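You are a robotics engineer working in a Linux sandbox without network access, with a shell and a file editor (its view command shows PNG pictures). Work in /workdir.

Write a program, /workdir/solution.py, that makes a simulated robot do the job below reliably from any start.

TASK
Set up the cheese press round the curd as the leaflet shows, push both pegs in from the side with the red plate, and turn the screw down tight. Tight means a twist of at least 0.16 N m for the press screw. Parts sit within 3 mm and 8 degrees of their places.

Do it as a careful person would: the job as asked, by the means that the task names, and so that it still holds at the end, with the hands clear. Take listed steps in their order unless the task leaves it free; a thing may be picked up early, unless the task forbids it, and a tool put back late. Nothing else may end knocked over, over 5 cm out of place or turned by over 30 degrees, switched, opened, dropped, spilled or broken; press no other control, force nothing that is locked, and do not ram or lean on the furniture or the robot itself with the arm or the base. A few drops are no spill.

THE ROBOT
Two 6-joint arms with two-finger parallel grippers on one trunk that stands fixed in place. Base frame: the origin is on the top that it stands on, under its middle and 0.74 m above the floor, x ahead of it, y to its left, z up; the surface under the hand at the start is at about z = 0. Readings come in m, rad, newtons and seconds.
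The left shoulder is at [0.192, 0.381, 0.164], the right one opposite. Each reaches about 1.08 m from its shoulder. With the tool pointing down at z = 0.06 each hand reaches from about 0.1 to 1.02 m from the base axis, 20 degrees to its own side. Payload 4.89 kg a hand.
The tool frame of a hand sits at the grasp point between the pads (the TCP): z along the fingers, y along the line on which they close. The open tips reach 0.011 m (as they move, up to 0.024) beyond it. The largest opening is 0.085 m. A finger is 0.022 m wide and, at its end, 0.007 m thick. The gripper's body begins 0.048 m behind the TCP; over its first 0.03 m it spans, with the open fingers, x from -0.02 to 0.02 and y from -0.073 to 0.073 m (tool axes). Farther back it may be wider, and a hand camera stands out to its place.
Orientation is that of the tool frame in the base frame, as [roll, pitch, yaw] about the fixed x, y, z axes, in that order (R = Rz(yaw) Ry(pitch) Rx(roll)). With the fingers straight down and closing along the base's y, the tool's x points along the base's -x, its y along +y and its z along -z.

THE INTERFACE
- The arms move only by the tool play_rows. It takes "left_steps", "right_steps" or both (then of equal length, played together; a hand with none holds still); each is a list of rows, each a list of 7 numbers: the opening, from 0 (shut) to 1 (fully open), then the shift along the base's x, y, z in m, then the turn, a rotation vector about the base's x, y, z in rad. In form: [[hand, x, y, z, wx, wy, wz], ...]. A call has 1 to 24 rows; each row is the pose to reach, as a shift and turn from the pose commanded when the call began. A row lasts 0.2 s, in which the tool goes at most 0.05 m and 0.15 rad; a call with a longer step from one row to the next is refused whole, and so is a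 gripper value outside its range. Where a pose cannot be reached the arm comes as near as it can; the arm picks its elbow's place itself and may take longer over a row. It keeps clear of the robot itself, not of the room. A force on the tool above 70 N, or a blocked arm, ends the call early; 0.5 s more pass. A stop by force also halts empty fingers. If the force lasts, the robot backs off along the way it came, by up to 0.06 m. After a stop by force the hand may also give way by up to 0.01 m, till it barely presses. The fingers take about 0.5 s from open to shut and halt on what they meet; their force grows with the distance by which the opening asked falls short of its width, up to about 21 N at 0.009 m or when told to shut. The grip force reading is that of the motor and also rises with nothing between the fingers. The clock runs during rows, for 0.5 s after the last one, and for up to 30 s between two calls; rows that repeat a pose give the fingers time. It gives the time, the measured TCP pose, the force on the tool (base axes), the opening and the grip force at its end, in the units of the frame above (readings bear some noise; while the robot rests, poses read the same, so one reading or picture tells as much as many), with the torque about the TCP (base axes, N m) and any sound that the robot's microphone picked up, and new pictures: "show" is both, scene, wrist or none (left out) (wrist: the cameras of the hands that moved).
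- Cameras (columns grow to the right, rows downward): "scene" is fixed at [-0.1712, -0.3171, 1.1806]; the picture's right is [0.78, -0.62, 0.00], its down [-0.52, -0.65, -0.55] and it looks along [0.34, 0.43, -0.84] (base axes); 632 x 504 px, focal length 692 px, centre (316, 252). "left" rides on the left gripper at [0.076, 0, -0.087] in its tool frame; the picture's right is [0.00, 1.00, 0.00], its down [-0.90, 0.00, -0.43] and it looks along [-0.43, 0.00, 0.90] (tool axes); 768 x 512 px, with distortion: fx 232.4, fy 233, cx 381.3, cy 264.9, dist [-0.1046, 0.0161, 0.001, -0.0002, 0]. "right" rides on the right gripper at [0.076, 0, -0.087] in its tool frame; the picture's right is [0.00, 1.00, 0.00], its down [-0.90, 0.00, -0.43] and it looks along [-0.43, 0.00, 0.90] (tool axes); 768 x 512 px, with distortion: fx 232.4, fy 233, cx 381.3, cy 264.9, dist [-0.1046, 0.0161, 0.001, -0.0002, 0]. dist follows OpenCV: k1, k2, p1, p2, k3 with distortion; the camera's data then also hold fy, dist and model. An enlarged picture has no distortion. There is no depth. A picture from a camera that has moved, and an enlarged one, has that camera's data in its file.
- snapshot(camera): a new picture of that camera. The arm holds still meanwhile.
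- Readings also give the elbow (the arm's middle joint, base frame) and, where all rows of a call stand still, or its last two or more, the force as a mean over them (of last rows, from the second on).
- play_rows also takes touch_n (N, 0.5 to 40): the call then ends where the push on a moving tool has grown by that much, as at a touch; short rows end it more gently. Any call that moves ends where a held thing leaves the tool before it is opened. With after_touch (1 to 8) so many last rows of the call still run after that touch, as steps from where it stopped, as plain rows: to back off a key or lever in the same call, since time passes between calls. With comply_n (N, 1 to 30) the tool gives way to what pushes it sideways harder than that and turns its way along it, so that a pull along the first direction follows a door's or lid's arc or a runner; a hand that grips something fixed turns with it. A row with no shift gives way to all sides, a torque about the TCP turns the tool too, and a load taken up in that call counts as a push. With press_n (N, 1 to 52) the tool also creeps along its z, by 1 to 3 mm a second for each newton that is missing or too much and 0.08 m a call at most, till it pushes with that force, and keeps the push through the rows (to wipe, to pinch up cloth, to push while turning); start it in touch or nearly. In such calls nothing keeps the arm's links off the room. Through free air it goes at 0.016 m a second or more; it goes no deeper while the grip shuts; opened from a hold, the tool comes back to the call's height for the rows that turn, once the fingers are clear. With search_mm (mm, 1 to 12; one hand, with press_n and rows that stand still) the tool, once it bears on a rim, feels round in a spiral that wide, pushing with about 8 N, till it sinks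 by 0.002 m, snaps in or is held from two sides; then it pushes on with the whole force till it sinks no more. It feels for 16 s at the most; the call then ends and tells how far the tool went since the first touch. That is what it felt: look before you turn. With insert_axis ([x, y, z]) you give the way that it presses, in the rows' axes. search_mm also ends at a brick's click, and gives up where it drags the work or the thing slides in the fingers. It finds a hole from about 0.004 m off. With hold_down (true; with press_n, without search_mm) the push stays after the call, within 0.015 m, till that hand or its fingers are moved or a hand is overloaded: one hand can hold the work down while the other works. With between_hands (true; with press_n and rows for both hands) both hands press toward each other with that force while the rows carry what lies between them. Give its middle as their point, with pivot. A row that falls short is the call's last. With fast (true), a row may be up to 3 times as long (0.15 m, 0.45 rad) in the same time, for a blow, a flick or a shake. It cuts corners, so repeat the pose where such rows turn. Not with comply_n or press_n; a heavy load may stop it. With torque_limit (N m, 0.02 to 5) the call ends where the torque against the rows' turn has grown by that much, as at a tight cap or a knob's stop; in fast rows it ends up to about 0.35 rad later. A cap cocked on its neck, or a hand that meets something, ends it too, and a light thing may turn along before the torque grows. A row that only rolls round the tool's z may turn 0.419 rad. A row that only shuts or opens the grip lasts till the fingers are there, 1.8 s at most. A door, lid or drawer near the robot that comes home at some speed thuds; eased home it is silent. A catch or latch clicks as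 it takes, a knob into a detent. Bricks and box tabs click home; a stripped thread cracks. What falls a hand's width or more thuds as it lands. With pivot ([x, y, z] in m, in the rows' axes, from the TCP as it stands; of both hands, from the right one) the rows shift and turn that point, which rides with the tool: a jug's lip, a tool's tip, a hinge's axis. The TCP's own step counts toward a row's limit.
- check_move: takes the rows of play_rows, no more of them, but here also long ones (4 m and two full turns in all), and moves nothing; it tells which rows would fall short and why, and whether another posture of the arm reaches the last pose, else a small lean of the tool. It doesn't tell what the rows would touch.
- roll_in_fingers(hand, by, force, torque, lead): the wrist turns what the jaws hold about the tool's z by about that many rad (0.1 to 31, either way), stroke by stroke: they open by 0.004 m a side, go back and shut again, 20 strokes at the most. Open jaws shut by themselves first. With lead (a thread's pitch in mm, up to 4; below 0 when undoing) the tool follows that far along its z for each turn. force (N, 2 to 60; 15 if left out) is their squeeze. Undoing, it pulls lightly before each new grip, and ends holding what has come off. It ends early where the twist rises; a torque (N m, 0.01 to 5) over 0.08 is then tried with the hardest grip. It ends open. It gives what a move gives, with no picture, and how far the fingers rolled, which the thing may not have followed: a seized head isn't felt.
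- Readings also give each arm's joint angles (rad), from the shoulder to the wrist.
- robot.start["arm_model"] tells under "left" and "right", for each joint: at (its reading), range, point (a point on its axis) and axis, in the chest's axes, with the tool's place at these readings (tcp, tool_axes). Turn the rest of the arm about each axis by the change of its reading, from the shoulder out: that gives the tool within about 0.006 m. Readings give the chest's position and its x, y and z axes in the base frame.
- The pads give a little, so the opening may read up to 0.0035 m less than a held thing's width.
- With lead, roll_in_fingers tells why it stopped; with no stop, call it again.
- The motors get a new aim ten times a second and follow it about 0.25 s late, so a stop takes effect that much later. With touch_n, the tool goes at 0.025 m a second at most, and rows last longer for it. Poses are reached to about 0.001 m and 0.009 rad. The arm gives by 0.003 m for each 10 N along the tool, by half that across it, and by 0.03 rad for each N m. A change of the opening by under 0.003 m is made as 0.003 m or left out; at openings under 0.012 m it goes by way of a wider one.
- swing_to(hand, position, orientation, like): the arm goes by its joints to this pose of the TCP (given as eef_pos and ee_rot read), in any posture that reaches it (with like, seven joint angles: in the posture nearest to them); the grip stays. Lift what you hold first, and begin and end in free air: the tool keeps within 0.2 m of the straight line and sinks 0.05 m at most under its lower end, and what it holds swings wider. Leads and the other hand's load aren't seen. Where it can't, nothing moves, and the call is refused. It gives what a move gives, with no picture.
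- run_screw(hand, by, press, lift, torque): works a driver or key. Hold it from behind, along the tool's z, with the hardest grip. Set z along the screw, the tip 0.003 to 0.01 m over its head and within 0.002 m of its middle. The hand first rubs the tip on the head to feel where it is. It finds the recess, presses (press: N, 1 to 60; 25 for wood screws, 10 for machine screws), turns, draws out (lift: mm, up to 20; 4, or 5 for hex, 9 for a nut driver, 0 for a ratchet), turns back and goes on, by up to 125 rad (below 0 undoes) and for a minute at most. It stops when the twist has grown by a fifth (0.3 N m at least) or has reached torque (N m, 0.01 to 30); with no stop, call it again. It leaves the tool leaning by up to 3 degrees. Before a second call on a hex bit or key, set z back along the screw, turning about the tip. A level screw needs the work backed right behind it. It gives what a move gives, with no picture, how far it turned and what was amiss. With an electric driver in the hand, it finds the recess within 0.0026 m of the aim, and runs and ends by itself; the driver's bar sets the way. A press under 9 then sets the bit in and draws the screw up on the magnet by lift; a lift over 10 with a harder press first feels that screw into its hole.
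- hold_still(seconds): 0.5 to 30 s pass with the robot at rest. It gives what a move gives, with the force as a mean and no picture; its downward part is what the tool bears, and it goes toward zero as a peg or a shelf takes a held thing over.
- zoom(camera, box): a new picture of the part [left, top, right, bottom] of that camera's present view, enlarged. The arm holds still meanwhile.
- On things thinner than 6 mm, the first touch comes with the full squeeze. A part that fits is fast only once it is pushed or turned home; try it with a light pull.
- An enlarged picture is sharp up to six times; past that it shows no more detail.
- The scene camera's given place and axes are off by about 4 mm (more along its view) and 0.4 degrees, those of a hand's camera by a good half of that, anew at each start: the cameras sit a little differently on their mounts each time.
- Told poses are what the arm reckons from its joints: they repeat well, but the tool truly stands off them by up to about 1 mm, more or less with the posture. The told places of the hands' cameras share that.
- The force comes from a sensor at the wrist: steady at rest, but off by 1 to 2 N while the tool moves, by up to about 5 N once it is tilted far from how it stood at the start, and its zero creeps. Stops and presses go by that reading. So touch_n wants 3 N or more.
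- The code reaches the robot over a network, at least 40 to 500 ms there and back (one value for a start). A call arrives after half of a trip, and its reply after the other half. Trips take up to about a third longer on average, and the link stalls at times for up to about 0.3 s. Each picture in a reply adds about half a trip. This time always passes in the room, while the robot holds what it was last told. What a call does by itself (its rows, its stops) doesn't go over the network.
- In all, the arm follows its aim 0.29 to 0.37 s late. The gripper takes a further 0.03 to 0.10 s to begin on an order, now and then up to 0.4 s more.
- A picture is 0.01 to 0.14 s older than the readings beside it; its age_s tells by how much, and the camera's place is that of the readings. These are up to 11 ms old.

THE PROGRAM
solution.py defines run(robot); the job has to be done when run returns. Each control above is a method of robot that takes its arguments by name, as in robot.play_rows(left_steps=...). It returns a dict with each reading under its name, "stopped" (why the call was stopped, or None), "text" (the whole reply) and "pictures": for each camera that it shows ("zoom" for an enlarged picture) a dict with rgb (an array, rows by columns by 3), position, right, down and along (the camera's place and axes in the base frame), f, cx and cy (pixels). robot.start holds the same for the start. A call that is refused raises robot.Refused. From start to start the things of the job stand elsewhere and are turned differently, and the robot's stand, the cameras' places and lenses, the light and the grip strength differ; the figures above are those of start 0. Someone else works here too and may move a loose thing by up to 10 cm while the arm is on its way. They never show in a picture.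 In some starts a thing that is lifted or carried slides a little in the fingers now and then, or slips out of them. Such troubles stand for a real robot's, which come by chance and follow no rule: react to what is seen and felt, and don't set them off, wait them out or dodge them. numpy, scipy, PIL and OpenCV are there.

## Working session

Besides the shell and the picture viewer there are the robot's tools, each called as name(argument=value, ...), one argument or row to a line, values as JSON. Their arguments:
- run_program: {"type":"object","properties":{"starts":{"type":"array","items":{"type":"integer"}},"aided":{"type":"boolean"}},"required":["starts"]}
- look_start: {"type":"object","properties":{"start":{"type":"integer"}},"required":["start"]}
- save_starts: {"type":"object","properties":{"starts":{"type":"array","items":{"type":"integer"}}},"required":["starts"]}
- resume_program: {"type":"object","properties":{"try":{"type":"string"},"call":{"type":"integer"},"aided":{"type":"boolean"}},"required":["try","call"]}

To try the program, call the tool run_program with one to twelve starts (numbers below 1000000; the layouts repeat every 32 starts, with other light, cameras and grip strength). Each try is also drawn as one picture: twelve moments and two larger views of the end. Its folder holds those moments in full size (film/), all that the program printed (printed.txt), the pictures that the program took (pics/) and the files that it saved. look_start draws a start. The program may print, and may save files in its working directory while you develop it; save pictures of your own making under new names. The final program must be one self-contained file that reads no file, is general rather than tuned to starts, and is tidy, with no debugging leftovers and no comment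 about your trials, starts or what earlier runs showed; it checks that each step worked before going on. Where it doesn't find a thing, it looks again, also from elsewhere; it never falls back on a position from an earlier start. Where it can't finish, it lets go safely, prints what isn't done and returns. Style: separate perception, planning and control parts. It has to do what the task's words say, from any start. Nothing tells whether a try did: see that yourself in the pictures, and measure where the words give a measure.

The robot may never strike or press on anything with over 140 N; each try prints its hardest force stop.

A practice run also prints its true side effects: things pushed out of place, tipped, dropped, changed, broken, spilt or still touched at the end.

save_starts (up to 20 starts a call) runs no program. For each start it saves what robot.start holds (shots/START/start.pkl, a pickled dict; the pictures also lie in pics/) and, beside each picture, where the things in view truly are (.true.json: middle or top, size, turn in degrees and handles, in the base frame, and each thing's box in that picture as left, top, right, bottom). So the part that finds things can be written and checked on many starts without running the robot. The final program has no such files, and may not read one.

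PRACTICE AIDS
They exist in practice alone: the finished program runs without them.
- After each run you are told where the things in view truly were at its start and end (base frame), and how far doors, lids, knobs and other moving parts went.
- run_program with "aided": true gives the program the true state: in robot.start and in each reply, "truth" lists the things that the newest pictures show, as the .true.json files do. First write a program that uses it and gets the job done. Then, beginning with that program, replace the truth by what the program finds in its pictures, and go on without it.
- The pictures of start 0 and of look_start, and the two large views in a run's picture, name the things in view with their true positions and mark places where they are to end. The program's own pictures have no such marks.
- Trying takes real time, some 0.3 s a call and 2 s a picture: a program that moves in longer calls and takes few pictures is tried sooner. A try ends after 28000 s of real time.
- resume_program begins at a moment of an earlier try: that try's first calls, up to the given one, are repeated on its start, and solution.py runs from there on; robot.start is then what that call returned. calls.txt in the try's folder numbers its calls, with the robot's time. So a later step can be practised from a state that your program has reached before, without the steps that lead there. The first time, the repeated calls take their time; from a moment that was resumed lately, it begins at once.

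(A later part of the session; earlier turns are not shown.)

run_program(
  starts=[6,18,5,8,12,13,16,19],
  aided=true,
)

```text
start 6: the program ran to its end; ended at 1535 s after 666 calls; force stops 0; side effects: none; picture: runs/036_start6/film.png
truly, at the start (base frame, m): cheese press base middle [0.339, 0.014, 0.021], turned -91.0 degrees; press post middle [0.297, -0.171, 0.096], turned -4.0 degrees; locking peg middle [0.349, -0.207, 0.007], turned 16.0 degrees; press post middle [0.14, -0.2, 0.096], turned -24.0 degrees; locking peg middle [0.353, -0.376, 0.006], turned 121.0 degrees; whey dish middle [0.145, 0.224, 0.012], turned 101.0 degrees; drainer middle [0.249, 0.362, 0.009], turned 104.0 degrees; round curd middle [0.385, 0.435, 0.018], turned -180.0 degrees; mould hoop middle [0.381, 0.228, 0.026], turned 29.0 degrees; follower middle [0.173, -0.353, 0.017], turned 94.0 degrees; pressure block middle [0.456, -0.108, 0.013], turned -80.0 degrees; cross beam middle [0.143, 0.009, 0.015], turned -66.0 degrees; press screw middle [0.466, 0.089, 0.016], turned 72.0 degrees; leaflet middle [0.624, 0.052, 0.133], turned -89.0 degrees; post holder middle [0.445, -0.24, 0.017], turned -90.0 degrees; gingerbread man middle [0.46, -0.445, 0.045], turned -90.0 degrees
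truly, at the end (base frame, m): cheese press base middle [0.339, 0.014, 0.021], turned -91.0 degrees; press post middle [0.338, -0.074, 0.107], turned -91.0 degrees; locking peg middle [0.335, 0.102, 0.182], turned 91.0 degrees; press post middle [0.34, 0.102, 0.107], turned 89.0 degrees; locking peg middle [0.332, -0.074, 0.182], turned -92.0 degrees; whey dish middle [0.338, 0.014, 0.048], turned 99.0 degrees; drainer middle [0.339, 0.015, 0.049], turned 43.0 degrees; round curd middle [0.339, 0.015, 0.063], turned 120.0 degrees; mould hoop middle [0.34, 0.016, 0.071], turned -2.0 degrees; follower middle [0.34, 0.016, 0.097], turned 139.0 degrees; pressure block middle [0.34, 0.016, 0.115], turned -81.0 degrees; cross beam middle [0.339, 0.014, 0.169], turned -91.0 degrees; press screw middle [0.339, 0.014, 0.173], turned 147.0 degrees; door gable middle [0.475, -0.575, 0.059], turned -90.0 degrees; side wall middle [0.375, -0.575, 0.038], turned -90.0 degrees; garden board middle [0.38, -0.815, 0.011], turned -90.0 degrees
trouble: the left arm stopped short of the follower
trouble: the beam slipped out of the left hand
trouble: the peg slipped out of the right hand
trouble: the peg slipped out of the right hand
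trouble: the base is not where it was seen
the press is set up, pegged and tight

start 18: the program ran to its end; ended at 1737 s after 769 calls; force stops 0; side effects: none; picture: runs/036_start18/film.png
truly, at the start (base frame, m): cheese press base middle [0.343, 0.121, 0.021], turned -93.0 degrees; press post middle [0.451, 0.229, 0.096], turned 53.0 degrees; locking peg middle [0.145, -0.235, 0.006], turned 32.0 degrees; press post middle [0.341, -0.043, 0.096], turned -154.0 degrees; locking peg middle [0.152, -0.335, 0.006], turned -88.0 degrees; whey dish middle [0.25, 0.318, 0.012], turned -93.0 degrees; drainer middle [0.277, 0.473, 0.009], turned -88.0 degrees; round curd middle [0.344, 0.603, 0.018], turned -58.0 degrees; mould hoop middle [0.37, 0.309, 0.026], turned -84.0 degrees; follower middle [0.132, 0.127, 0.017], turned 59.0 degrees; pressure block middle [0.312, -0.108, 0.013], turned -93.0 degrees; cross beam middle [0.224, 0.092, 0.015], turned -87.0 degrees; press screw middle [0.458, 0.025, 0.016], turned -179.0 degrees; leaflet middle [0.623, 0.168, 0.133], turned -89.0 degrees; post holder middle [0.445, -0.14, 0.017], turned -90.0 degrees; curd saucer middle [0.41, 0.435, 0.004], turned -90.0 degrees
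truly, at the end (base frame, m): cheese press base middle [0.343, 0.121, 0.021], turned -93.0 degrees; press post middle [0.347, 0.209, 0.107], turned 87.0 degrees; locking peg middle [0.335, 0.033, 0.182], turned -93.0 degrees; press post middle [0.339, 0.033, 0.107], turned -93.0 degrees; locking peg middle [0.342, 0.209, 0.182], turned -92.0 degrees; whey dish middle [0.343, 0.121, 0.048], turned -111.0 degrees; drainer middle [0.344, 0.122, 0.049], turned -166.0 degrees; round curd middle [0.343, 0.122, 0.063], turned -135.0 degrees; mould hoop middle [0.343, 0.121, 0.071], turned -116.0 degrees; follower middle [0.343, 0.122, 0.097], turned 86.0 degrees; pressure block middle [0.343, 0.122, 0.115], turned -81.0 degrees; cross beam middle [0.343, 0.121, 0.169], turned -93.0 degrees; press screw middle [0.343, 0.121, 0.173], turned -13.0 degrees; leaflet middle [0.618, -0.715, 0.133], turned -90.0 degrees; garden board middle [0.38, -0.715, 0.011], turned -90.0 degrees; sugar stick middle [0.224, -0.715, 0.015], turned 0.0 degrees
trouble: the left arm could not go all the way
trouble: the left arm could not go all the way
trouble: the screw would not go into its place
the press is set up, pegged and tight

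start 5: the program ran to its end; ended at 1498 s after 622 calls; force stops 0; side effects: none; picture: runs/036_start5/film.png
truly, at the start (base frame, m): cheese press base middle [0.414, -0.1, 0.021], turned -76.0 degrees; press post middle [0.27, -0.286, 0.096], turned -3.0 degrees; locking peg middle [0.349, -0.289, 0.006], turned -54.0 degrees; press post middle [0.295, -0.366, 0.096], turned 148.0 degrees; locking peg middle [0.131, -0.315, 0.01], turned -118.0 degrees; whey dish middle [0.2, 0.11, 0.012], turned 130.0 degrees; drainer middle [0.116, 0.274, 0.009], turned 72.0 degrees; round curd middle [0.316, 0.297, 0.018], turned -81.0 degrees; mould hoop middle [0.437, 0.11, 0.026], turned -111.0 degrees; follower middle [0.253, -0.193, 0.017], turned 13.0 degrees; pressure block middle [0.567, -0.377, 0.013], turned -171.0 degrees; cross beam middle [0.118, -0.111, 0.015], turned 100.0 degrees; press screw middle [0.568, -0.478, 0.016], turned -171.0 degrees; gingerbread man middle [0.46, -0.545, 0.045], turned -90.0 degrees; door gable middle [0.475, -0.675, 0.059], turned -90.0 degrees; yellow lollipop middle [0.355, -0.557, 0.037], turned -90.0 degrees
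truly, at the end (base frame, m): cheese press base middle [0.414, -0.1, 0.021], turned -76.0 degrees; press post middle [0.393, -0.015, 0.107], turned 104.0 degrees; locking peg middle [0.431, -0.187, 0.182], turned -77.0 degrees; press post middle [0.436, -0.185, 0.107], turned -76.0 degrees; locking peg middle [0.388, -0.016, 0.182], turned 105.0 degrees; whey dish middle [0.414, -0.1, 0.048], turned 142.0 degrees; drainer middle [0.414, -0.1, 0.049], turned -18.0 degrees; round curd middle [0.414, -0.1, 0.063], turned -127.0 degrees; mould hoop middle [0.413, -0.1, 0.071], turned -126.0 degrees; follower middle [0.413, -0.101, 0.097], turned 13.0 degrees; pressure block middle [0.413, -0.101, 0.115], turned -142.0 degrees; cross beam middle [0.414, -0.1, 0.169], turned 104.0 degrees; press screw middle [0.414, -0.1, 0.173], turned -157.0 degrees; door gable middle [0.475, -0.675, 0.059], turned -90.0 degrees; side wall middle [0.375, -0.675, 0.038], turned -90.0 degrees; yellow lollipop middle [0.355, -0.557, 0.037], turned -90.0 degrees
truly, parts that move: hall door turns from 0 (shut) to 100 (open) degrees: 69 at the start, 69 to 69 on the way, 69 at the end; hall door handle turns from 0 (shut) to 40 (open) degrees: -0 at the start, -0 to -0 on the way, -0 at the end
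trouble: the left arm could not go all the way
trouble: the left arm could not go all the way
trouble: the left arm stopped short of the peg
trouble: the left arm could not go all the way
trouble: the left arm could not go all the way
trouble: the left arm could not go all the way
trouble: the peg slipped out of the left hand
the press is set up, pegged and tight

start 8: the program ran to its end; ended at 1359 s after 595 calls; force stops 0; side effects: none; picture: runs/036_start8/film.png
truly, at the start (base frame, m): cheese press base middle [0.345, -0.071, 0.021], turned -88.0 degrees; press post middle [0.328, -0.471, 0.096], turned 142.0 degrees; locking peg middle [0.215, -0.218, 0.006], turned 2.0 degrees; press post middle [0.397, -0.468, 0.096], turned 11.0 degrees; locking peg middle [0.351, -0.393, 0.006], turned -64.0 degrees; whey dish middle [0.256, 0.198, 0.012], turned 44.0 degrees; drainer middle [0.122, -0.066, 0.009], turned 84.0 degrees; round curd middle [0.564, 0.254, 0.018], turned 53.0 degrees; mould hoop middle [0.312, 0.376, 0.026], turned -74.0 degrees; follower middle [0.133, -0.181, 0.017], turned -95.0 degrees; pressure block middle [0.231, -0.295, 0.013], turned 77.0 degrees; cross beam middle [0.236, -0.013, 0.015], turned -90.0 degrees; press screw middle [0.582, -0.382, 0.016], turned 144.0 degrees; leaflet middle [0.599, -0.078, 0.133], turned -89.0 degrees; gingerbread man middle [0.46, -0.545, 0.045], turned -90.0 degrees; yellow lollipop middle [0.355, -0.557, 0.037], turned -90.0 degrees
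truly, at the end (base frame, m): cheese press base middle [0.345, -0.071, 0.021], turned -88.0 degrees; press post middle [0.348, -0.158, 0.107], turned -88.0 degrees; locking peg middle [0.344, -0.159, 0.182], turned -88.0 degrees; press post middle [0.343, 0.018, 0.107], turned 92.0 degrees; locking peg middle [0.339, 0.017, 0.182], turned -88.0 degrees; whey dish middle [0.346, -0.07, 0.048], turned 31.0 degrees; drainer middle [0.345, -0.071, 0.049], turned 100.0 degrees; round curd middle [0.345, -0.071, 0.063], turned 9.0 degrees; mould hoop middle [0.345, -0.072, 0.071], turned -149.0 degrees; follower middle [0.345, -0.071, 0.097], turned -108.0 degrees; pressure block middle [0.345, -0.071, 0.115], turned 109.0 degrees; cross beam middle [0.345, -0.07, 0.169], turned -88.0 degrees; press screw middle [0.345, -0.07, 0.183], turned 1.0 degrees; door gable middle [0.475, -0.675, 0.059], turned -90.0 degrees; side wall middle [0.375, -0.675, 0.038], turned -90.0 degrees; yellow lollipop middle [0.355, -0.557, 0.037], turned -90.0 degrees
truly, parts that move: hall door turns from 0 (shut) to 100 (open) degrees: 69 at the start, 69 to 69 on the way, 69 at the end
trouble: the right arm found no free route
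trouble: the right arm found no free route
trouble: the screw is not where it was put
trouble: the screw is not where it was put
trouble: the screw is not where it was put
trouble: the screw is not where it was put
trouble: the screw is not where it was put
trouble: the screw is not where it was put
trouble: the screw is not where it was put
trouble: the screw is not where it was put
trouble: the screw is not where it was put
trouble: the screw is not where it was put
trouble: the screw is not where it was put
giving up: the screw is not where it was put
not done: the screw is not tight

start 12: the program ran to its end; ended at 1403 s after 636 calls; force stops 0; side effects: none; picture: runs/036_start12/film.png
truly, at the start (base frame, m): cheese press base middle [0.382, -0.046, 0.021], turned -98.0 degrees; press post middle [0.088, -0.11, 0.096], turned 8.0 degrees; locking peg middle [0.54, -0.316, 0.006], turned 103.0 degrees; press post middle [0.23, -0.175, 0.015], turned 51.0 degrees; locking peg middle [0.24, -0.125, 0.007], turned -179.0 degrees; whey dish middle [0.263, 0.215, 0.012], turned -84.0 degrees; drainer middle [0.28, 0.389, 0.009], turned -116.0 degrees; round curd middle [0.458, 0.225, 0.018], turned -69.0 degrees; mould hoop middle [0.426, 0.131, 0.026], turned -4.0 degrees; follower middle [0.045, -0.297, 0.017], turned -3.0 degrees; pressure block middle [0.235, -0.037, 0.013], turned 119.0 degrees; cross beam middle [0.162, 0.096, 0.015], turned -92.0 degrees; press screw middle [0.165, -0.184, 0.016], turned 5.0 degrees; leaflet middle [0.619, 0.005, 0.133], turned -90.0 degrees; gingerbread man middle [0.46, -0.495, 0.045], turned -90.0 degrees; door gable middle [0.475, -0.625, 0.059], turned -90.0 degrees
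truly, at the end (base frame, m): cheese press base middle [0.382, -0.046, 0.021], turned -98.0 degrees; press post middle [0.395, 0.041, 0.107], turned 82.0 degrees; locking peg middle [0.366, -0.133, 0.182], turned -98.0 degrees; press post middle [0.37, -0.133, 0.107], turned -98.0 degrees; locking peg middle [0.391, 0.042, 0.182], turned -97.0 degrees; whey dish middle [0.383, -0.046, 0.048], turned -93.0 degrees; drainer middle [0.383, -0.046, 0.049], turned 176.0 degrees; round curd middle [0.383, -0.046, 0.063], turned -108.0 degrees; mould hoop middle [0.383, -0.046, 0.071], turned -12.0 degrees; follower middle [0.383, -0.045, 0.097], turned -24.0 degrees; pressure block middle [0.383, -0.045, 0.115], turned 110.0 degrees; cross beam middle [0.382, -0.046, 0.169], turned -98.0 degrees; press screw middle [0.382, -0.046, 0.173], turned 41.0 degrees; door gable middle [0.475, -0.625, 0.059], turned -90.0 degrees; side wall middle [0.375, -0.625, 0.038], turned -90.0 degrees; wall rack middle [0.425, -0.625, 0.009], turned -90.0 degrees
trouble: the fingers did not shut on the screw as they should
trouble: the fingers did not shut on the screw as they should
the press is set up, pegged and tight

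start 13: the program ran to its end; ended at 1431 s after 625 calls; force stops 0; side effects: none; picture: runs/036_start13/film.png
truly, at the start (base frame, m): cheese press base middle [0.355, 0.115, 0.021], turned -90.0 degrees; press post middle [0.276, -0.112, 0.096], turned 83.0 degrees; locking peg middle [0.164, 0.033, 0.006], turned 36.0 degrees; press post middle [0.184, -0.068, 0.096], turned 81.0 degrees; locking peg middle [0.644, -0.21, 0.006], turned -63.0 degrees; whey dish middle [0.079, 0.264, 0.012], turned 5.0 degrees; drainer middle [0.221, 0.316, 0.009], turned 62.0 degrees; round curd middle [0.582, 0.464, 0.018], turned 128.0 degrees; mould hoop middle [0.386, 0.32, 0.026], turned 0.0 degrees; follower middle [0.18, 0.15, 0.017], turned 163.0 degrees; pressure block middle [0.191, -0.159, 0.013], turned 103.0 degrees; cross beam middle [0.251, 0.068, 0.015], turned -90.0 degrees; press screw middle [0.467, 0.128, 0.016], turned 113.0 degrees; leaflet middle [0.619, 0.155, 0.133], turned -90.0 degrees; post holder middle [0.445, -0.14, 0.017], turned -90.0 degrees; curd saucer middle [0.41, 0.435, 0.004], turned -90.0 degrees
truly, at the end (base frame, m): cheese press base middle [0.355, 0.115, 0.021], turned -90.0 degrees; press post middle [0.355, 0.027, 0.107], turned 90.0 degrees; locking peg middle [0.351, 0.026, 0.182], turned -90.0 degrees; press post middle [0.355, 0.203, 0.107], turned 90.0 degrees; locking peg middle [0.35, 0.203, 0.182], turned -88.0 degrees; whey dish middle [0.355, 0.115, 0.048], turned 19.0 degrees; drainer middle [0.356, 0.115, 0.049], turned 32.0 degrees; round curd middle [0.356, 0.115, 0.063], turned 83.0 degrees; mould hoop middle [0.356, 0.115, 0.071], turned -19.0 degrees; follower middle [0.355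, 0.114, 0.097], turned 148.0 degrees; pressure block middle [0.356, 0.114, 0.115], turned 133.0 degrees; cross beam middle [0.355, 0.115, 0.169], turned -90.0 degrees; press screw middle [0.355, 0.115, 0.173], turned 96.0 degrees; garden board middle [0.38, -0.715, 0.011], turned -90.0 degrees; leaflet middle [0.618, -0.715, 0.133], turned -90.0 degrees; sugar stick middle [0.224, -0.715, 0.015], turned 0.0 degrees
trouble: the base is not where it was seen
trouble: the screw slipped out of the right hand
the press is set up, pegged and tight

start 16: the program ran to its end; ended at 1739 s after 626 calls; force stops 0; side effects: none; picture: runs/036_start16/film.png
truly, at the start (base frame, m): cheese press base middle [0.338, 0.012, 0.021], turned -90.0 degrees; press post middle [0.448, -0.06, 0.096], turned -111.0 degrees; locking peg middle [0.39, -0.374, 0.006], turned -120.0 degrees; press post middle [0.287, -0.212, 0.017], turned 65.0 degrees; locking peg middle [0.236, -0.24, 0.006], turned -46.0 degrees; whey dish middle [0.268, 0.229, 0.012], turned -3.0 degrees; drainer middle [0.23, 0.365, 0.009], turned 167.0 degrees; round curd middle [0.555, 0.369, 0.018], turned -115.0 degrees; mould hoop middle [0.45, 0.201, 0.026], turned 102.0 degrees; follower middle [0.188, -0.157, 0.017], turned -12.0 degrees; pressure block middle [0.32, -0.133, 0.013], turned -97.0 degrees; press screw middle [0.381, -0.181, 0.016], turned 176.0 degrees; leaflet middle [0.621, 0.046, 0.133], turned -90.0 degrees; post holder middle [0.445, -0.24, 0.017], turned -90.0 degrees; gingerbread man middle [0.46, -0.445, 0.045], turned -90.0 degrees; curd saucer middle [0.41, 0.335, 0.004], turned -90.0 degrees
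truly, at the end (base frame, m): cheese press base middle [0.338, 0.012, 0.021], turned -90.0 degrees; press post middle [0.338, -0.076, 0.107], turned -90.0 degrees; locking peg middle [0.518, -0.439, 0.007], turned 81.0 degrees; press post middle [0.338, 0.1, 0.107], turned -90.0 degrees; round curd middle [0.337, 0.011, 0.063], turned -160.0 degrees; mould hoop middle [0.338, 0.012, 0.071], turned 87.0 degrees; cross beam middle [0.338, 0.013, 0.169], turned 90.0 degrees; press screw middle [0.381, -0.181, 0.016], turned 176.0 degrees; door gable middle [0.475, -0.576, 0.059], turned -90.0 degrees; side wall middle [0.375, -0.575, 0.038], turned -90.0 degrees; garden board middle [0.38, -0.815, 0.011], turned -90.0 degrees; leaflet middle [0.618, -0.815, 0.133], turned -90.0 degrees; wall rack middle [0.425, -0.575, 0.009], turned -90.0 degrees; yellow lollipop middle [0.375, -0.476, 0.037], turned -95.0 degrees; roof panel middle [0.275, -0.575, 0.013], turned -4.0 degrees; sugar stick middle [0.224, -0.815, 0.015], turned 0.0 degrees
trouble: the fingers did not shut on the peg as they should
trouble: the fingers did not shut on the peg as they should
trouble: the fingers did not shut on the peg as they should
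trouble: the fingers did not shut on the peg as they should
trouble: the fingers did not shut on the peg as they should
trouble: the fingers did not shut on the peg as they should
trouble: the fingers did not shut on the peg as they should
trouble: the fingers met something beside the peg
trouble: the fingers met something beside the peg
trouble: the fingers met something beside the peg
trouble: the fingers did not shut on the peg as they should
trouble: the fingers met something beside the peg
giving up: the fingers met something beside the peg
not done: the peg is not fitted; the screw is not fitted; the screw is not tight

start 19: the program ran to its end; ended at 1184 s after 530 calls; force stops 0; side effects: none; picture: runs/036_start19/film.png
truly, at the start (base frame, m): cheese press base middle [0.347, 0.226, 0.021], turned -160.0 degrees; press post middle [0.595, -0.034, 0.096], turned -48.0 degrees; locking peg middle [0.522, 0.025, 0.006], turned 27.0 degrees; press post middle [0.586, -0.119, 0.096], turned 144.0 degrees; locking peg middle [0.124, -0.12, 0.006], turned 161.0 degrees; whey dish middle [0.247, 0.447, 0.012], turned -56.0 degrees; drainer middle [0.123, 0.623, 0.009], turned -98.0 degrees; round curd middle [0.395, 0.643, 0.018], turned 44.0 degrees; mould hoop middle [0.412, 0.426, 0.026], turned -26.0 degrees; follower middle [0.288, 0.053, 0.017], turned 43.0 degrees; pressure block middle [0.142, -0.017, 0.013], turned -118.0 degrees; cross beam middle [0.161, 0.18, 0.015], turned 91.0 degrees; press screw middle [0.353, -0.071, 0.016], turned 164.0 degrees; curd saucer middle [0.41, 0.535, 0.004], turned -90.0 degrees; post holder middle [0.445, -0.04, 0.017], turned -90.0 degrees; leaflet middle [0.614, 0.286, 0.133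], turned -93.0 degrees
truly, at the end (base frame, m): cheese press base middle [0.347, 0.226, 0.021], turned -160.0 degrees; press post middle [0.265, 0.196, 0.107], turned 20.0 degrees; locking peg middle [0.263, 0.201, 0.182], turned -160.0 degrees; press post middle [0.43, 0.255, 0.107], turned -160.0 degrees; locking peg middle [0.428, 0.26, 0.182], turned -160.0 degrees; whey dish middle [0.348, 0.226, 0.048], turned -97.0 degrees; drainer middle [0.348, 0.226, 0.049], turned 147.0 degrees; round curd middle [0.348, 0.226, 0.063], turned -28.0 degrees; mould hoop middle [0.349, 0.226, 0.071], turned -65.0 degrees; follower middle [0.349, 0.226, 0.097], turned 78.0 degrees; pressure block middle [0.349, 0.226, 0.115], turned -64.0 degrees; cross beam middle [0.347, 0.226, 0.169], turned -161.0 degrees; press screw middle [0.347, 0.226, 0.173], turned 177.0 degrees; garden board middle [0.38, -0.615, 0.011], turned -90.0 degrees; leaflet middle [0.618, -0.615, 0.133], turned -90.0 degrees; curd saucer middle [0.41, 0.535, 0.004], turned -90.0 degrees
the press is set up, pegged and tight
```

```bash
cd /workdir; wc -l src/*.py; cat dev/sum.sh; dev/sum.sh 036
```

```text
    12 src/00_head.py
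    87 src/10_geometry.py
   302 src/20_solids.py
   105 src/22_robot_shapes.py
   133 src/24_parts.py
   243 src/30_camera.py
   276 src/34_finder.py
   239 src/40_scene.py
    86 src/50_kinematics.py
   143 src/52_routes.py
    88 src/54_grasps.py
   108 src/55_places.py
   208 src/56_transfers.py
   253 src/60_arm.py
   163 src/70_looking.py
   303 src/80_skills.py
   136 src/90_main.py
  2885 total
#!/bin/bash
# summary of a batch: dev/sum.sh 029
for d in /workdir/runs/$1_start*; do
  echo "## $(basename $d): $(tail -1 $d/log.txt | cut -c1-40) :: $(tail -1 $d/printed.txt | cut -c1-90)"
  grep -a "TROUBLE\|STOP\|SHORT\|SOUND\|search_table\|set_aside\|side None\|Traceback" $d/log.txt | grep -av "torque\|twist" | cut -c1-${2:-130}
done
## 036_start12: [636 1403s c276] END :: the press is set up, pegged and tight
[365 701s c197] TROUBLE the fingers did not shut on the screw as they should
[387 769s c215] TROUBLE the fingers did not shut on the screw as they should
## 036_start13: [625 1430s c311] END :: the press is set up, pegged and tight
[132 306s c127]   STOP play_rows stopped in row 3 (left hand): the held thing left the tool; the commanded pose is now the measure
[377 747s c209] TROUBLE the base is not where it was seen
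[377 747s c209] -- set_aside 
[422 877s c237]   STOP play_rows stopped in row 8 (right hand): the held thing left the tool; the commanded pose is now the measur
[423 881s c237] TROUBLE the screw slipped out of the right hand
## 036_start16: [626 1739s c599] END :: not done: the peg is not fitted; the screw is not fitted; the screw is not tight
[177 410s c167] == follower post right cost 4.09 g1.65 w28/46 tilt 29 side None at [ 0.287 -0.211  0.017] park -1.0
[358 732s c203] TROUBLE the fingers did not shut on the peg as they should
[382 809s c224] TROUBLE the fingers did not shut on the peg as they should
[396 847s c263] == peg peg left cost 8.04 g4.11 w61/68 tilt 10 side None at [ 0.39  -0.402  0.006] park -2.1
[408 911s c264] TROUBLE the fingers did not shut on the peg as they should
[424 963s c302] == peg peg right cost 9.47 g4.11 w61/68 tilt 25 side None at [ 0.41  -0.409  0.007] park -1.9
[435 1016s c303] TROUBLE the fingers did not shut on the peg as they should
[449 1055s c337] == peg peg left cost 11.99 g3.61 w61/79 tilt 10 side None at [ 0.433 -0.413  0.007] park -1.0
[459 1110s c337]   SHORT [ 4.5 -0.4 11.5] [ 0.96  1.11  0.69  1.94  1.46 -0.56]
[461 1114s c337] TROUBLE the fingers did not shut on the peg as they should
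[462 1118s c338]   SHORT [ -4.7   0.9 -11.8] [ 0.96  1.04  0.69  1.86  1.45 -0.56]
[476 1158s c379] == peg peg left cost 9.17 g3.61 w61/79 tilt 20 side None at [ 0.452 -0.412  0.007] park -2.1
[487 1216s c380] TROUBLE the fingers did not shut on the peg as they should
[501 1259s c415] == peg peg left cost 13.45 g4.11 w61/68 tilt 20 side None at [ 0.475 -0.42   0.006] park -1.0
[512 1317s c415] TROUBLE the fingers did not shut on the peg as they should
[526 1357s c453] == peg peg right cost 12.06 g2.00 w8/26 tilt 6 side None at [ 0.497 -0.432  0.007] park -1.0
[534 1401s c453] TROUBLE the fingers met something beside the peg
[546 1428s c490] == peg peg right cost 10.41 g2.50 w8/15 tilt 6 side None at [ 0.497 -0.431  0.007] park -1.9
[555 1474s c491] TROUBLE the fingers met something beside the peg
[569 1508s c530] == peg peg right cost 11.53 g2.00 w8/26 tilt 6 side None at [ 0.497 -0.432  0.007] park -1.9
[578 1554s c530] TROUBLE the fingers met something beside the peg
[591 1586s c566] == peg peg left cost 12.77 g3.26 w61/79 tilt 15 side None at [ 0.497 -0.432  0.007] park -2.1
[602 1644s c567] TROUBLE the fingers did not shut on the peg as they should
[624 1731s c599] TROUBLE the fingers met something beside the peg
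## 036_start18: [769 1737s c442] END :: the press is set up, pegged and tight
[351 724s c282]   SHORT [ 1.7  4.7 18.3] [1.23 0.61 1.56 2.38 1.4  1.3 ]
[352 724s c282]   SHORT [ -2.1  -5.5 -19.1] [1.23 0.61 1.56 2.38 1.4  1.3 ]
[352 724s c282] TROUBLE the left arm could not go all the way
[360 770s c308]   SHORT [ 2.4  6.  22.3] [ 1.23  0.6   1.56  2.38  1.4  -1.83]
[361 772s c308] TROUBLE the left arm could not go all the way
[363 778s c330] == peg peg left cost 10.70 g2.80 w8/26 tilt 6 side None at [ 0.151 -0.334  0.006] park -2.1
[489 1028s c374] TROUBLE the screw would not go into its place
[489 1028s c374] -- set_aside 
## 036_start19: [530 1184s c212] END :: the press is set up, pegged and tight
## 036_start5: [622 1498s c440] END :: the press is set up, pegged and tight
[138 365s c168]   STOP play_rows stopped in row 3 (left hand): the held thing left the tool; the commanded pose is now the measure
[333 693s c226]   SHORT [-23.2  12.2  28.9] [1.57 0.7  1.7  2.82 2.22 0.95]
[334 694s c226] TROUBLE the left arm could not go all the way
[343 718s c237]   SHORT [-11.9   6.2  32.1] [1.45 0.64 1.6  2.47 1.9  0.94]
[344 719s c237] TROUBLE the left arm could not go all the way
[353 756s c259] TROUBLE the left arm stopped short of the peg
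[363 805s c288]   SHORT [-12.9   6.6  33.6] [ 1.45  0.64  1.6   2.48  1.9  -2.21]
[364 806s c288] TROUBLE the left arm could not go all the way
[373 854s c319]   SHORT [-19.9  10.7  23.9] [1.56 0.72 1.7  2.82 2.22 0.96]
[374 855s c319] TROUBLE the left arm could not go all the way
[382 900s c352]   SHORT [-9.   4.7 10.3] [ 1.57  0.7   1.71  2.82  2.22 -2.19]
[383 900s c352] TROUBLE the left arm could not go all the way
[396 949s c381]   STOP play_rows stopped in row 9 (left hand): the held thing left the tool; the commanded pose is now the measure
[396 949s c381]   SOUND thud
[397 953s c381] TROUBLE the peg slipped out of the left hand
## 036_start6: [666 1535s c305] END :: the press is set up, pegged and tight
[156 340s c125] TROUBLE the left arm stopped short of the follower
[281 568s c144]   STOP play_rows stopped in row 4 (left hand): the held thing left the tool; the commanded pose is now the measure
[282 571s c144] TROUBLE the beam slipped out of the left hand
[332 681s c163]   STOP play_rows stopped in row 17 (right hand): the held thing left the tool; the commanded pose is now the measu
[332 681s c163]   SOUND thud
[333 687s c163] TROUBLE the peg slipped out of the right hand
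[392 823s c202]   STOP play_rows stopped in row 24 (right hand): the held thing left the tool; the commanded pose is now the measu
[392 823s c202]   SOUND thud
[393 835s c202] TROUBLE the peg slipped out of the right hand
[405 868s c226] == peg peg right cost 5.66 g2.44 w8/26 tilt 19 side None at [ 0.384 -0.147  0.008] park -1.0
[479 1025s c251] TROUBLE the base is not where it was seen
[479 1025s c251] -- set_aside 
## 036_start8: [595 1359s c322] END :: not done: the screw is not tight
[366 734s c187]   SHORT [ 18.2 -56.3  28.5] [ 1.07  0.34  1.61  0.4   2.73 -1.52]
[367 736s c187] TROUBLE the right arm found no free route
[370 739s c188]   SHORT [ 46.6  -7.  -44.1] [ 1.04  0.32  1.61  0.4   2.71 -1.52]
[371 740s c188] TROUBLE the right arm found no free route
[372 741s c188]   SHORT [ -0.   -0.  -46.3] [ 1.04  0.32  1.61  0.4   2.71 -1.52]
[373 742s c188] -- set_aside 
[374 743s c188]   SHORT [179.5  30.6 235.7] [ 1.04  0.32  1.61  0.4   2.71 -1.52]
[376 747s c191]   SHORT [189.7  57.5  15.5] [ 1.04  0.32  1.61  0.4   2.71 -1.52]
[443 940s c237] TROUBLE the screw is not where it was put
[458 982s c246] TROUBLE the screw is not where it was put
[473 1024s c256] TROUBLE the screw is not where it was put
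[488 1065s c265] TROUBLE the screw is not where it was put
[503 1106s c273] TROUBLE the screw is not where it was put
[518 1147s c281] TROUBLE the screw is not where it was put
[533 1188s c290] TROUBLE the screw is not where it was put
[548 1228s c298] TROUBLE the screw is not where it was put
[563 1269s c306] TROUBLE the screw is not where it was put
[578 1309s c314] TROUBLE the screw is not where it was put
[593 1349s c322] TROUBLE the screw is not where it was put
```

```bash
cd /workdir; cat src/90_main.py
```

```text
# ======================================================================================
# The job
# ======================================================================================

# Errors that perception or planning may run into in a state of the table that they were not made for.
UNFORESEEN = (ArithmeticError, AttributeError, LookupError, StopIteration, TypeError, ValueError, cv2.error)


class Job:
    """Works through the leaflet, always doing what the state of the press calls for next."""

    # The setbacks put up with for each part; a pose that the robot would not take counts for a third.
    PATIENCE = 10

    def __init__(self, rig):
        self.rig, self.scene = rig, rig.scene
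        self.transfer, self.failed, self.doubtful = None, [], []
        self.setbacks, self.slips, self.pushes, self.calibrations = Counter(), Counter(), Counter(), Counter()
        self.explored = self.tight = False

    def remaining(self):
        """What is still to be done, in words."""
        todo = [f"the {part.kind} is not fitted" for part in self.scene.parts[1:] if not part.fitted]
        todo += ["a peg is not pushed home" for _ in self.loose_pegs(2.2 * MM)]
        return todo + ["the screw is not tight"] * (not self.tight)

    def loose_pegs(self, gap):
        return [peg for peg in self.scene.of_kind("peg")
                if peg.fitted and all(supports_of(self.scene, "peg", peg.side)) and peg_gap(self.scene, peg) > gap]

    def carry_out(self):
        while self.remaining() or self.doubtful:
            try:
                self.recover()
                self.step()
            except Trouble as trouble:
                self.note(trouble)
            except UNFORESEEN as error:
                self.note(Trouble(f"a step could not be worked out: {error!r}", self.scene.base.middle if self.explored else None))

    def count_setback(self, reason, weight=1.0):
        kind = next_kind(self.scene)
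        self.setbacks[kind] += weight
        if self.setbacks[kind] > self.PATIENCE * max(KIT.count(kind), 1):
            raise Unfinished(reason)

    def note(self, trouble):
        print(f"trouble: {trouble}")
        self.count_setback(str(trouble), 1 / 3 if isinstance(trouble, OutOfReach) else 1)
        if self.transfer:
            slips = self.slips[self.transfer.thing] = self.slips[self.transfer.thing] + isinstance(trouble, Slipped)
            self.failed += [self.transfer] * (slips > 2 or not isinstance(trouble, Slipped))
        self.doubtful += [trouble.where] * (trouble.where is not None and self.explored)

    def recover(self):
        """After a trouble: frees the hands, then looks again where there is doubt."""
        transfer, self.transfer = self.transfer, None
        for arm in self.rig.arms:
            if transfer or self.doubtful:
                arm.withdraw()
            if arm.load and transfer and not self.doubtful and sum(t is transfer for t in self.failed) < 2 and transfer.place.side is not None:
                self.transfer = transfer
                measure_load(arm, [look_at_load(arm)])
                deliver(arm, place_of(self.scene, transfer.thing.kind, transfer.place.side))
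                self.transfer = None
            elif arm.load:
                self.doubtful.append(set_aside(arm))
        while self.doubtful:
            look_again(self.rig, self.doubtful.pop())

    def step(self):
        scene, kind = self.scene, next_kind(self.scene)
        pegs = [peg for peg in self.loose_pegs(2.2 * MM if self.tight else 1.2 * MM) if self.pushes[peg] < 5]
        if any(seat(scene, part) for part in scene.loose() if part.kind == kind):
            return
        if not self.explored:
            explore(self.rig)
            self.explored = True
        elif pegs:
            self.pushes[pegs[0]] += 1
            self.tight = False
            push_home(self.rig, pegs[0])
        elif kind:
            self.fetch(kind)
        elif not self.tight:
            tighten(self.rig)
            self.tight = True
            self.doubtful.append(scene.fitted("beam").middle)
        elif self.remaining():
            raise Unfinished("a peg would not go in further")

    def fetch(self, kind):
        """Makes one transfer towards fitting a part of this kind."""
        for arm in self.rig.arms:
            if not arm.camera.calibrated and self.calibrations[arm] < 2 and arm.can_face(self.scene.base.middle):
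                self.calibrations[arm] += 1
                calibrate(arm)
        if not any(part.kind == kind for part in self.scene.loose()):
            search_table(self.rig, [])
        parts = [part for part in self.scene.loose() if part.kind == kind]
        if not parts:
            raise Unfinished(f"the {kind} was not found")
        self.transfer = transfer = plan_step(self.rig, kind, self.failed)
        if not transfer:
            raise Trouble(f"no way was found to take the {kind}", parts[0].middle)
        if transfer.place.side is None:
            self.count_setback(f"moving things about did not help with the {kind}")
        transfer.arm.other.park(transfer.parking)
        take(transfer.arm, transfer.thing, transfer.grasp, transfer.tool)
        deliver(transfer.arm, transfer.place)
        if kind == "peg" and transfer.thing.fitted:
            check_peg(transfer.arm, transfer.thing)
        if kind == "screw" and transfer.thing.fitted:
            self.doubtful.append(self.scene.fitted("beam").middle)
        self.transfer = None

    def leave(self):
        """Puts down whatever is still held and takes both hands clear."""
        for arm in self.rig.arms:
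            with suppress(Trouble, *UNFORESEEN):
                arm.withdraw()
                if arm.load:
                    set_aside(arm)
        for arm in self.rig.arms:
            with suppress(Trouble, *UNFORESEEN):
                arm.park()


def run(robot):
    job = Job(Rig(robot))
    try:
        job.carry_out()
    except (Trouble, Unfinished) as reason:
        print(f"giving up: {reason}")
    job.leave()
    print("not done: " + "; ".join(job.remaining()) if job.remaining() else "the press is set up, pegged and tight")
```

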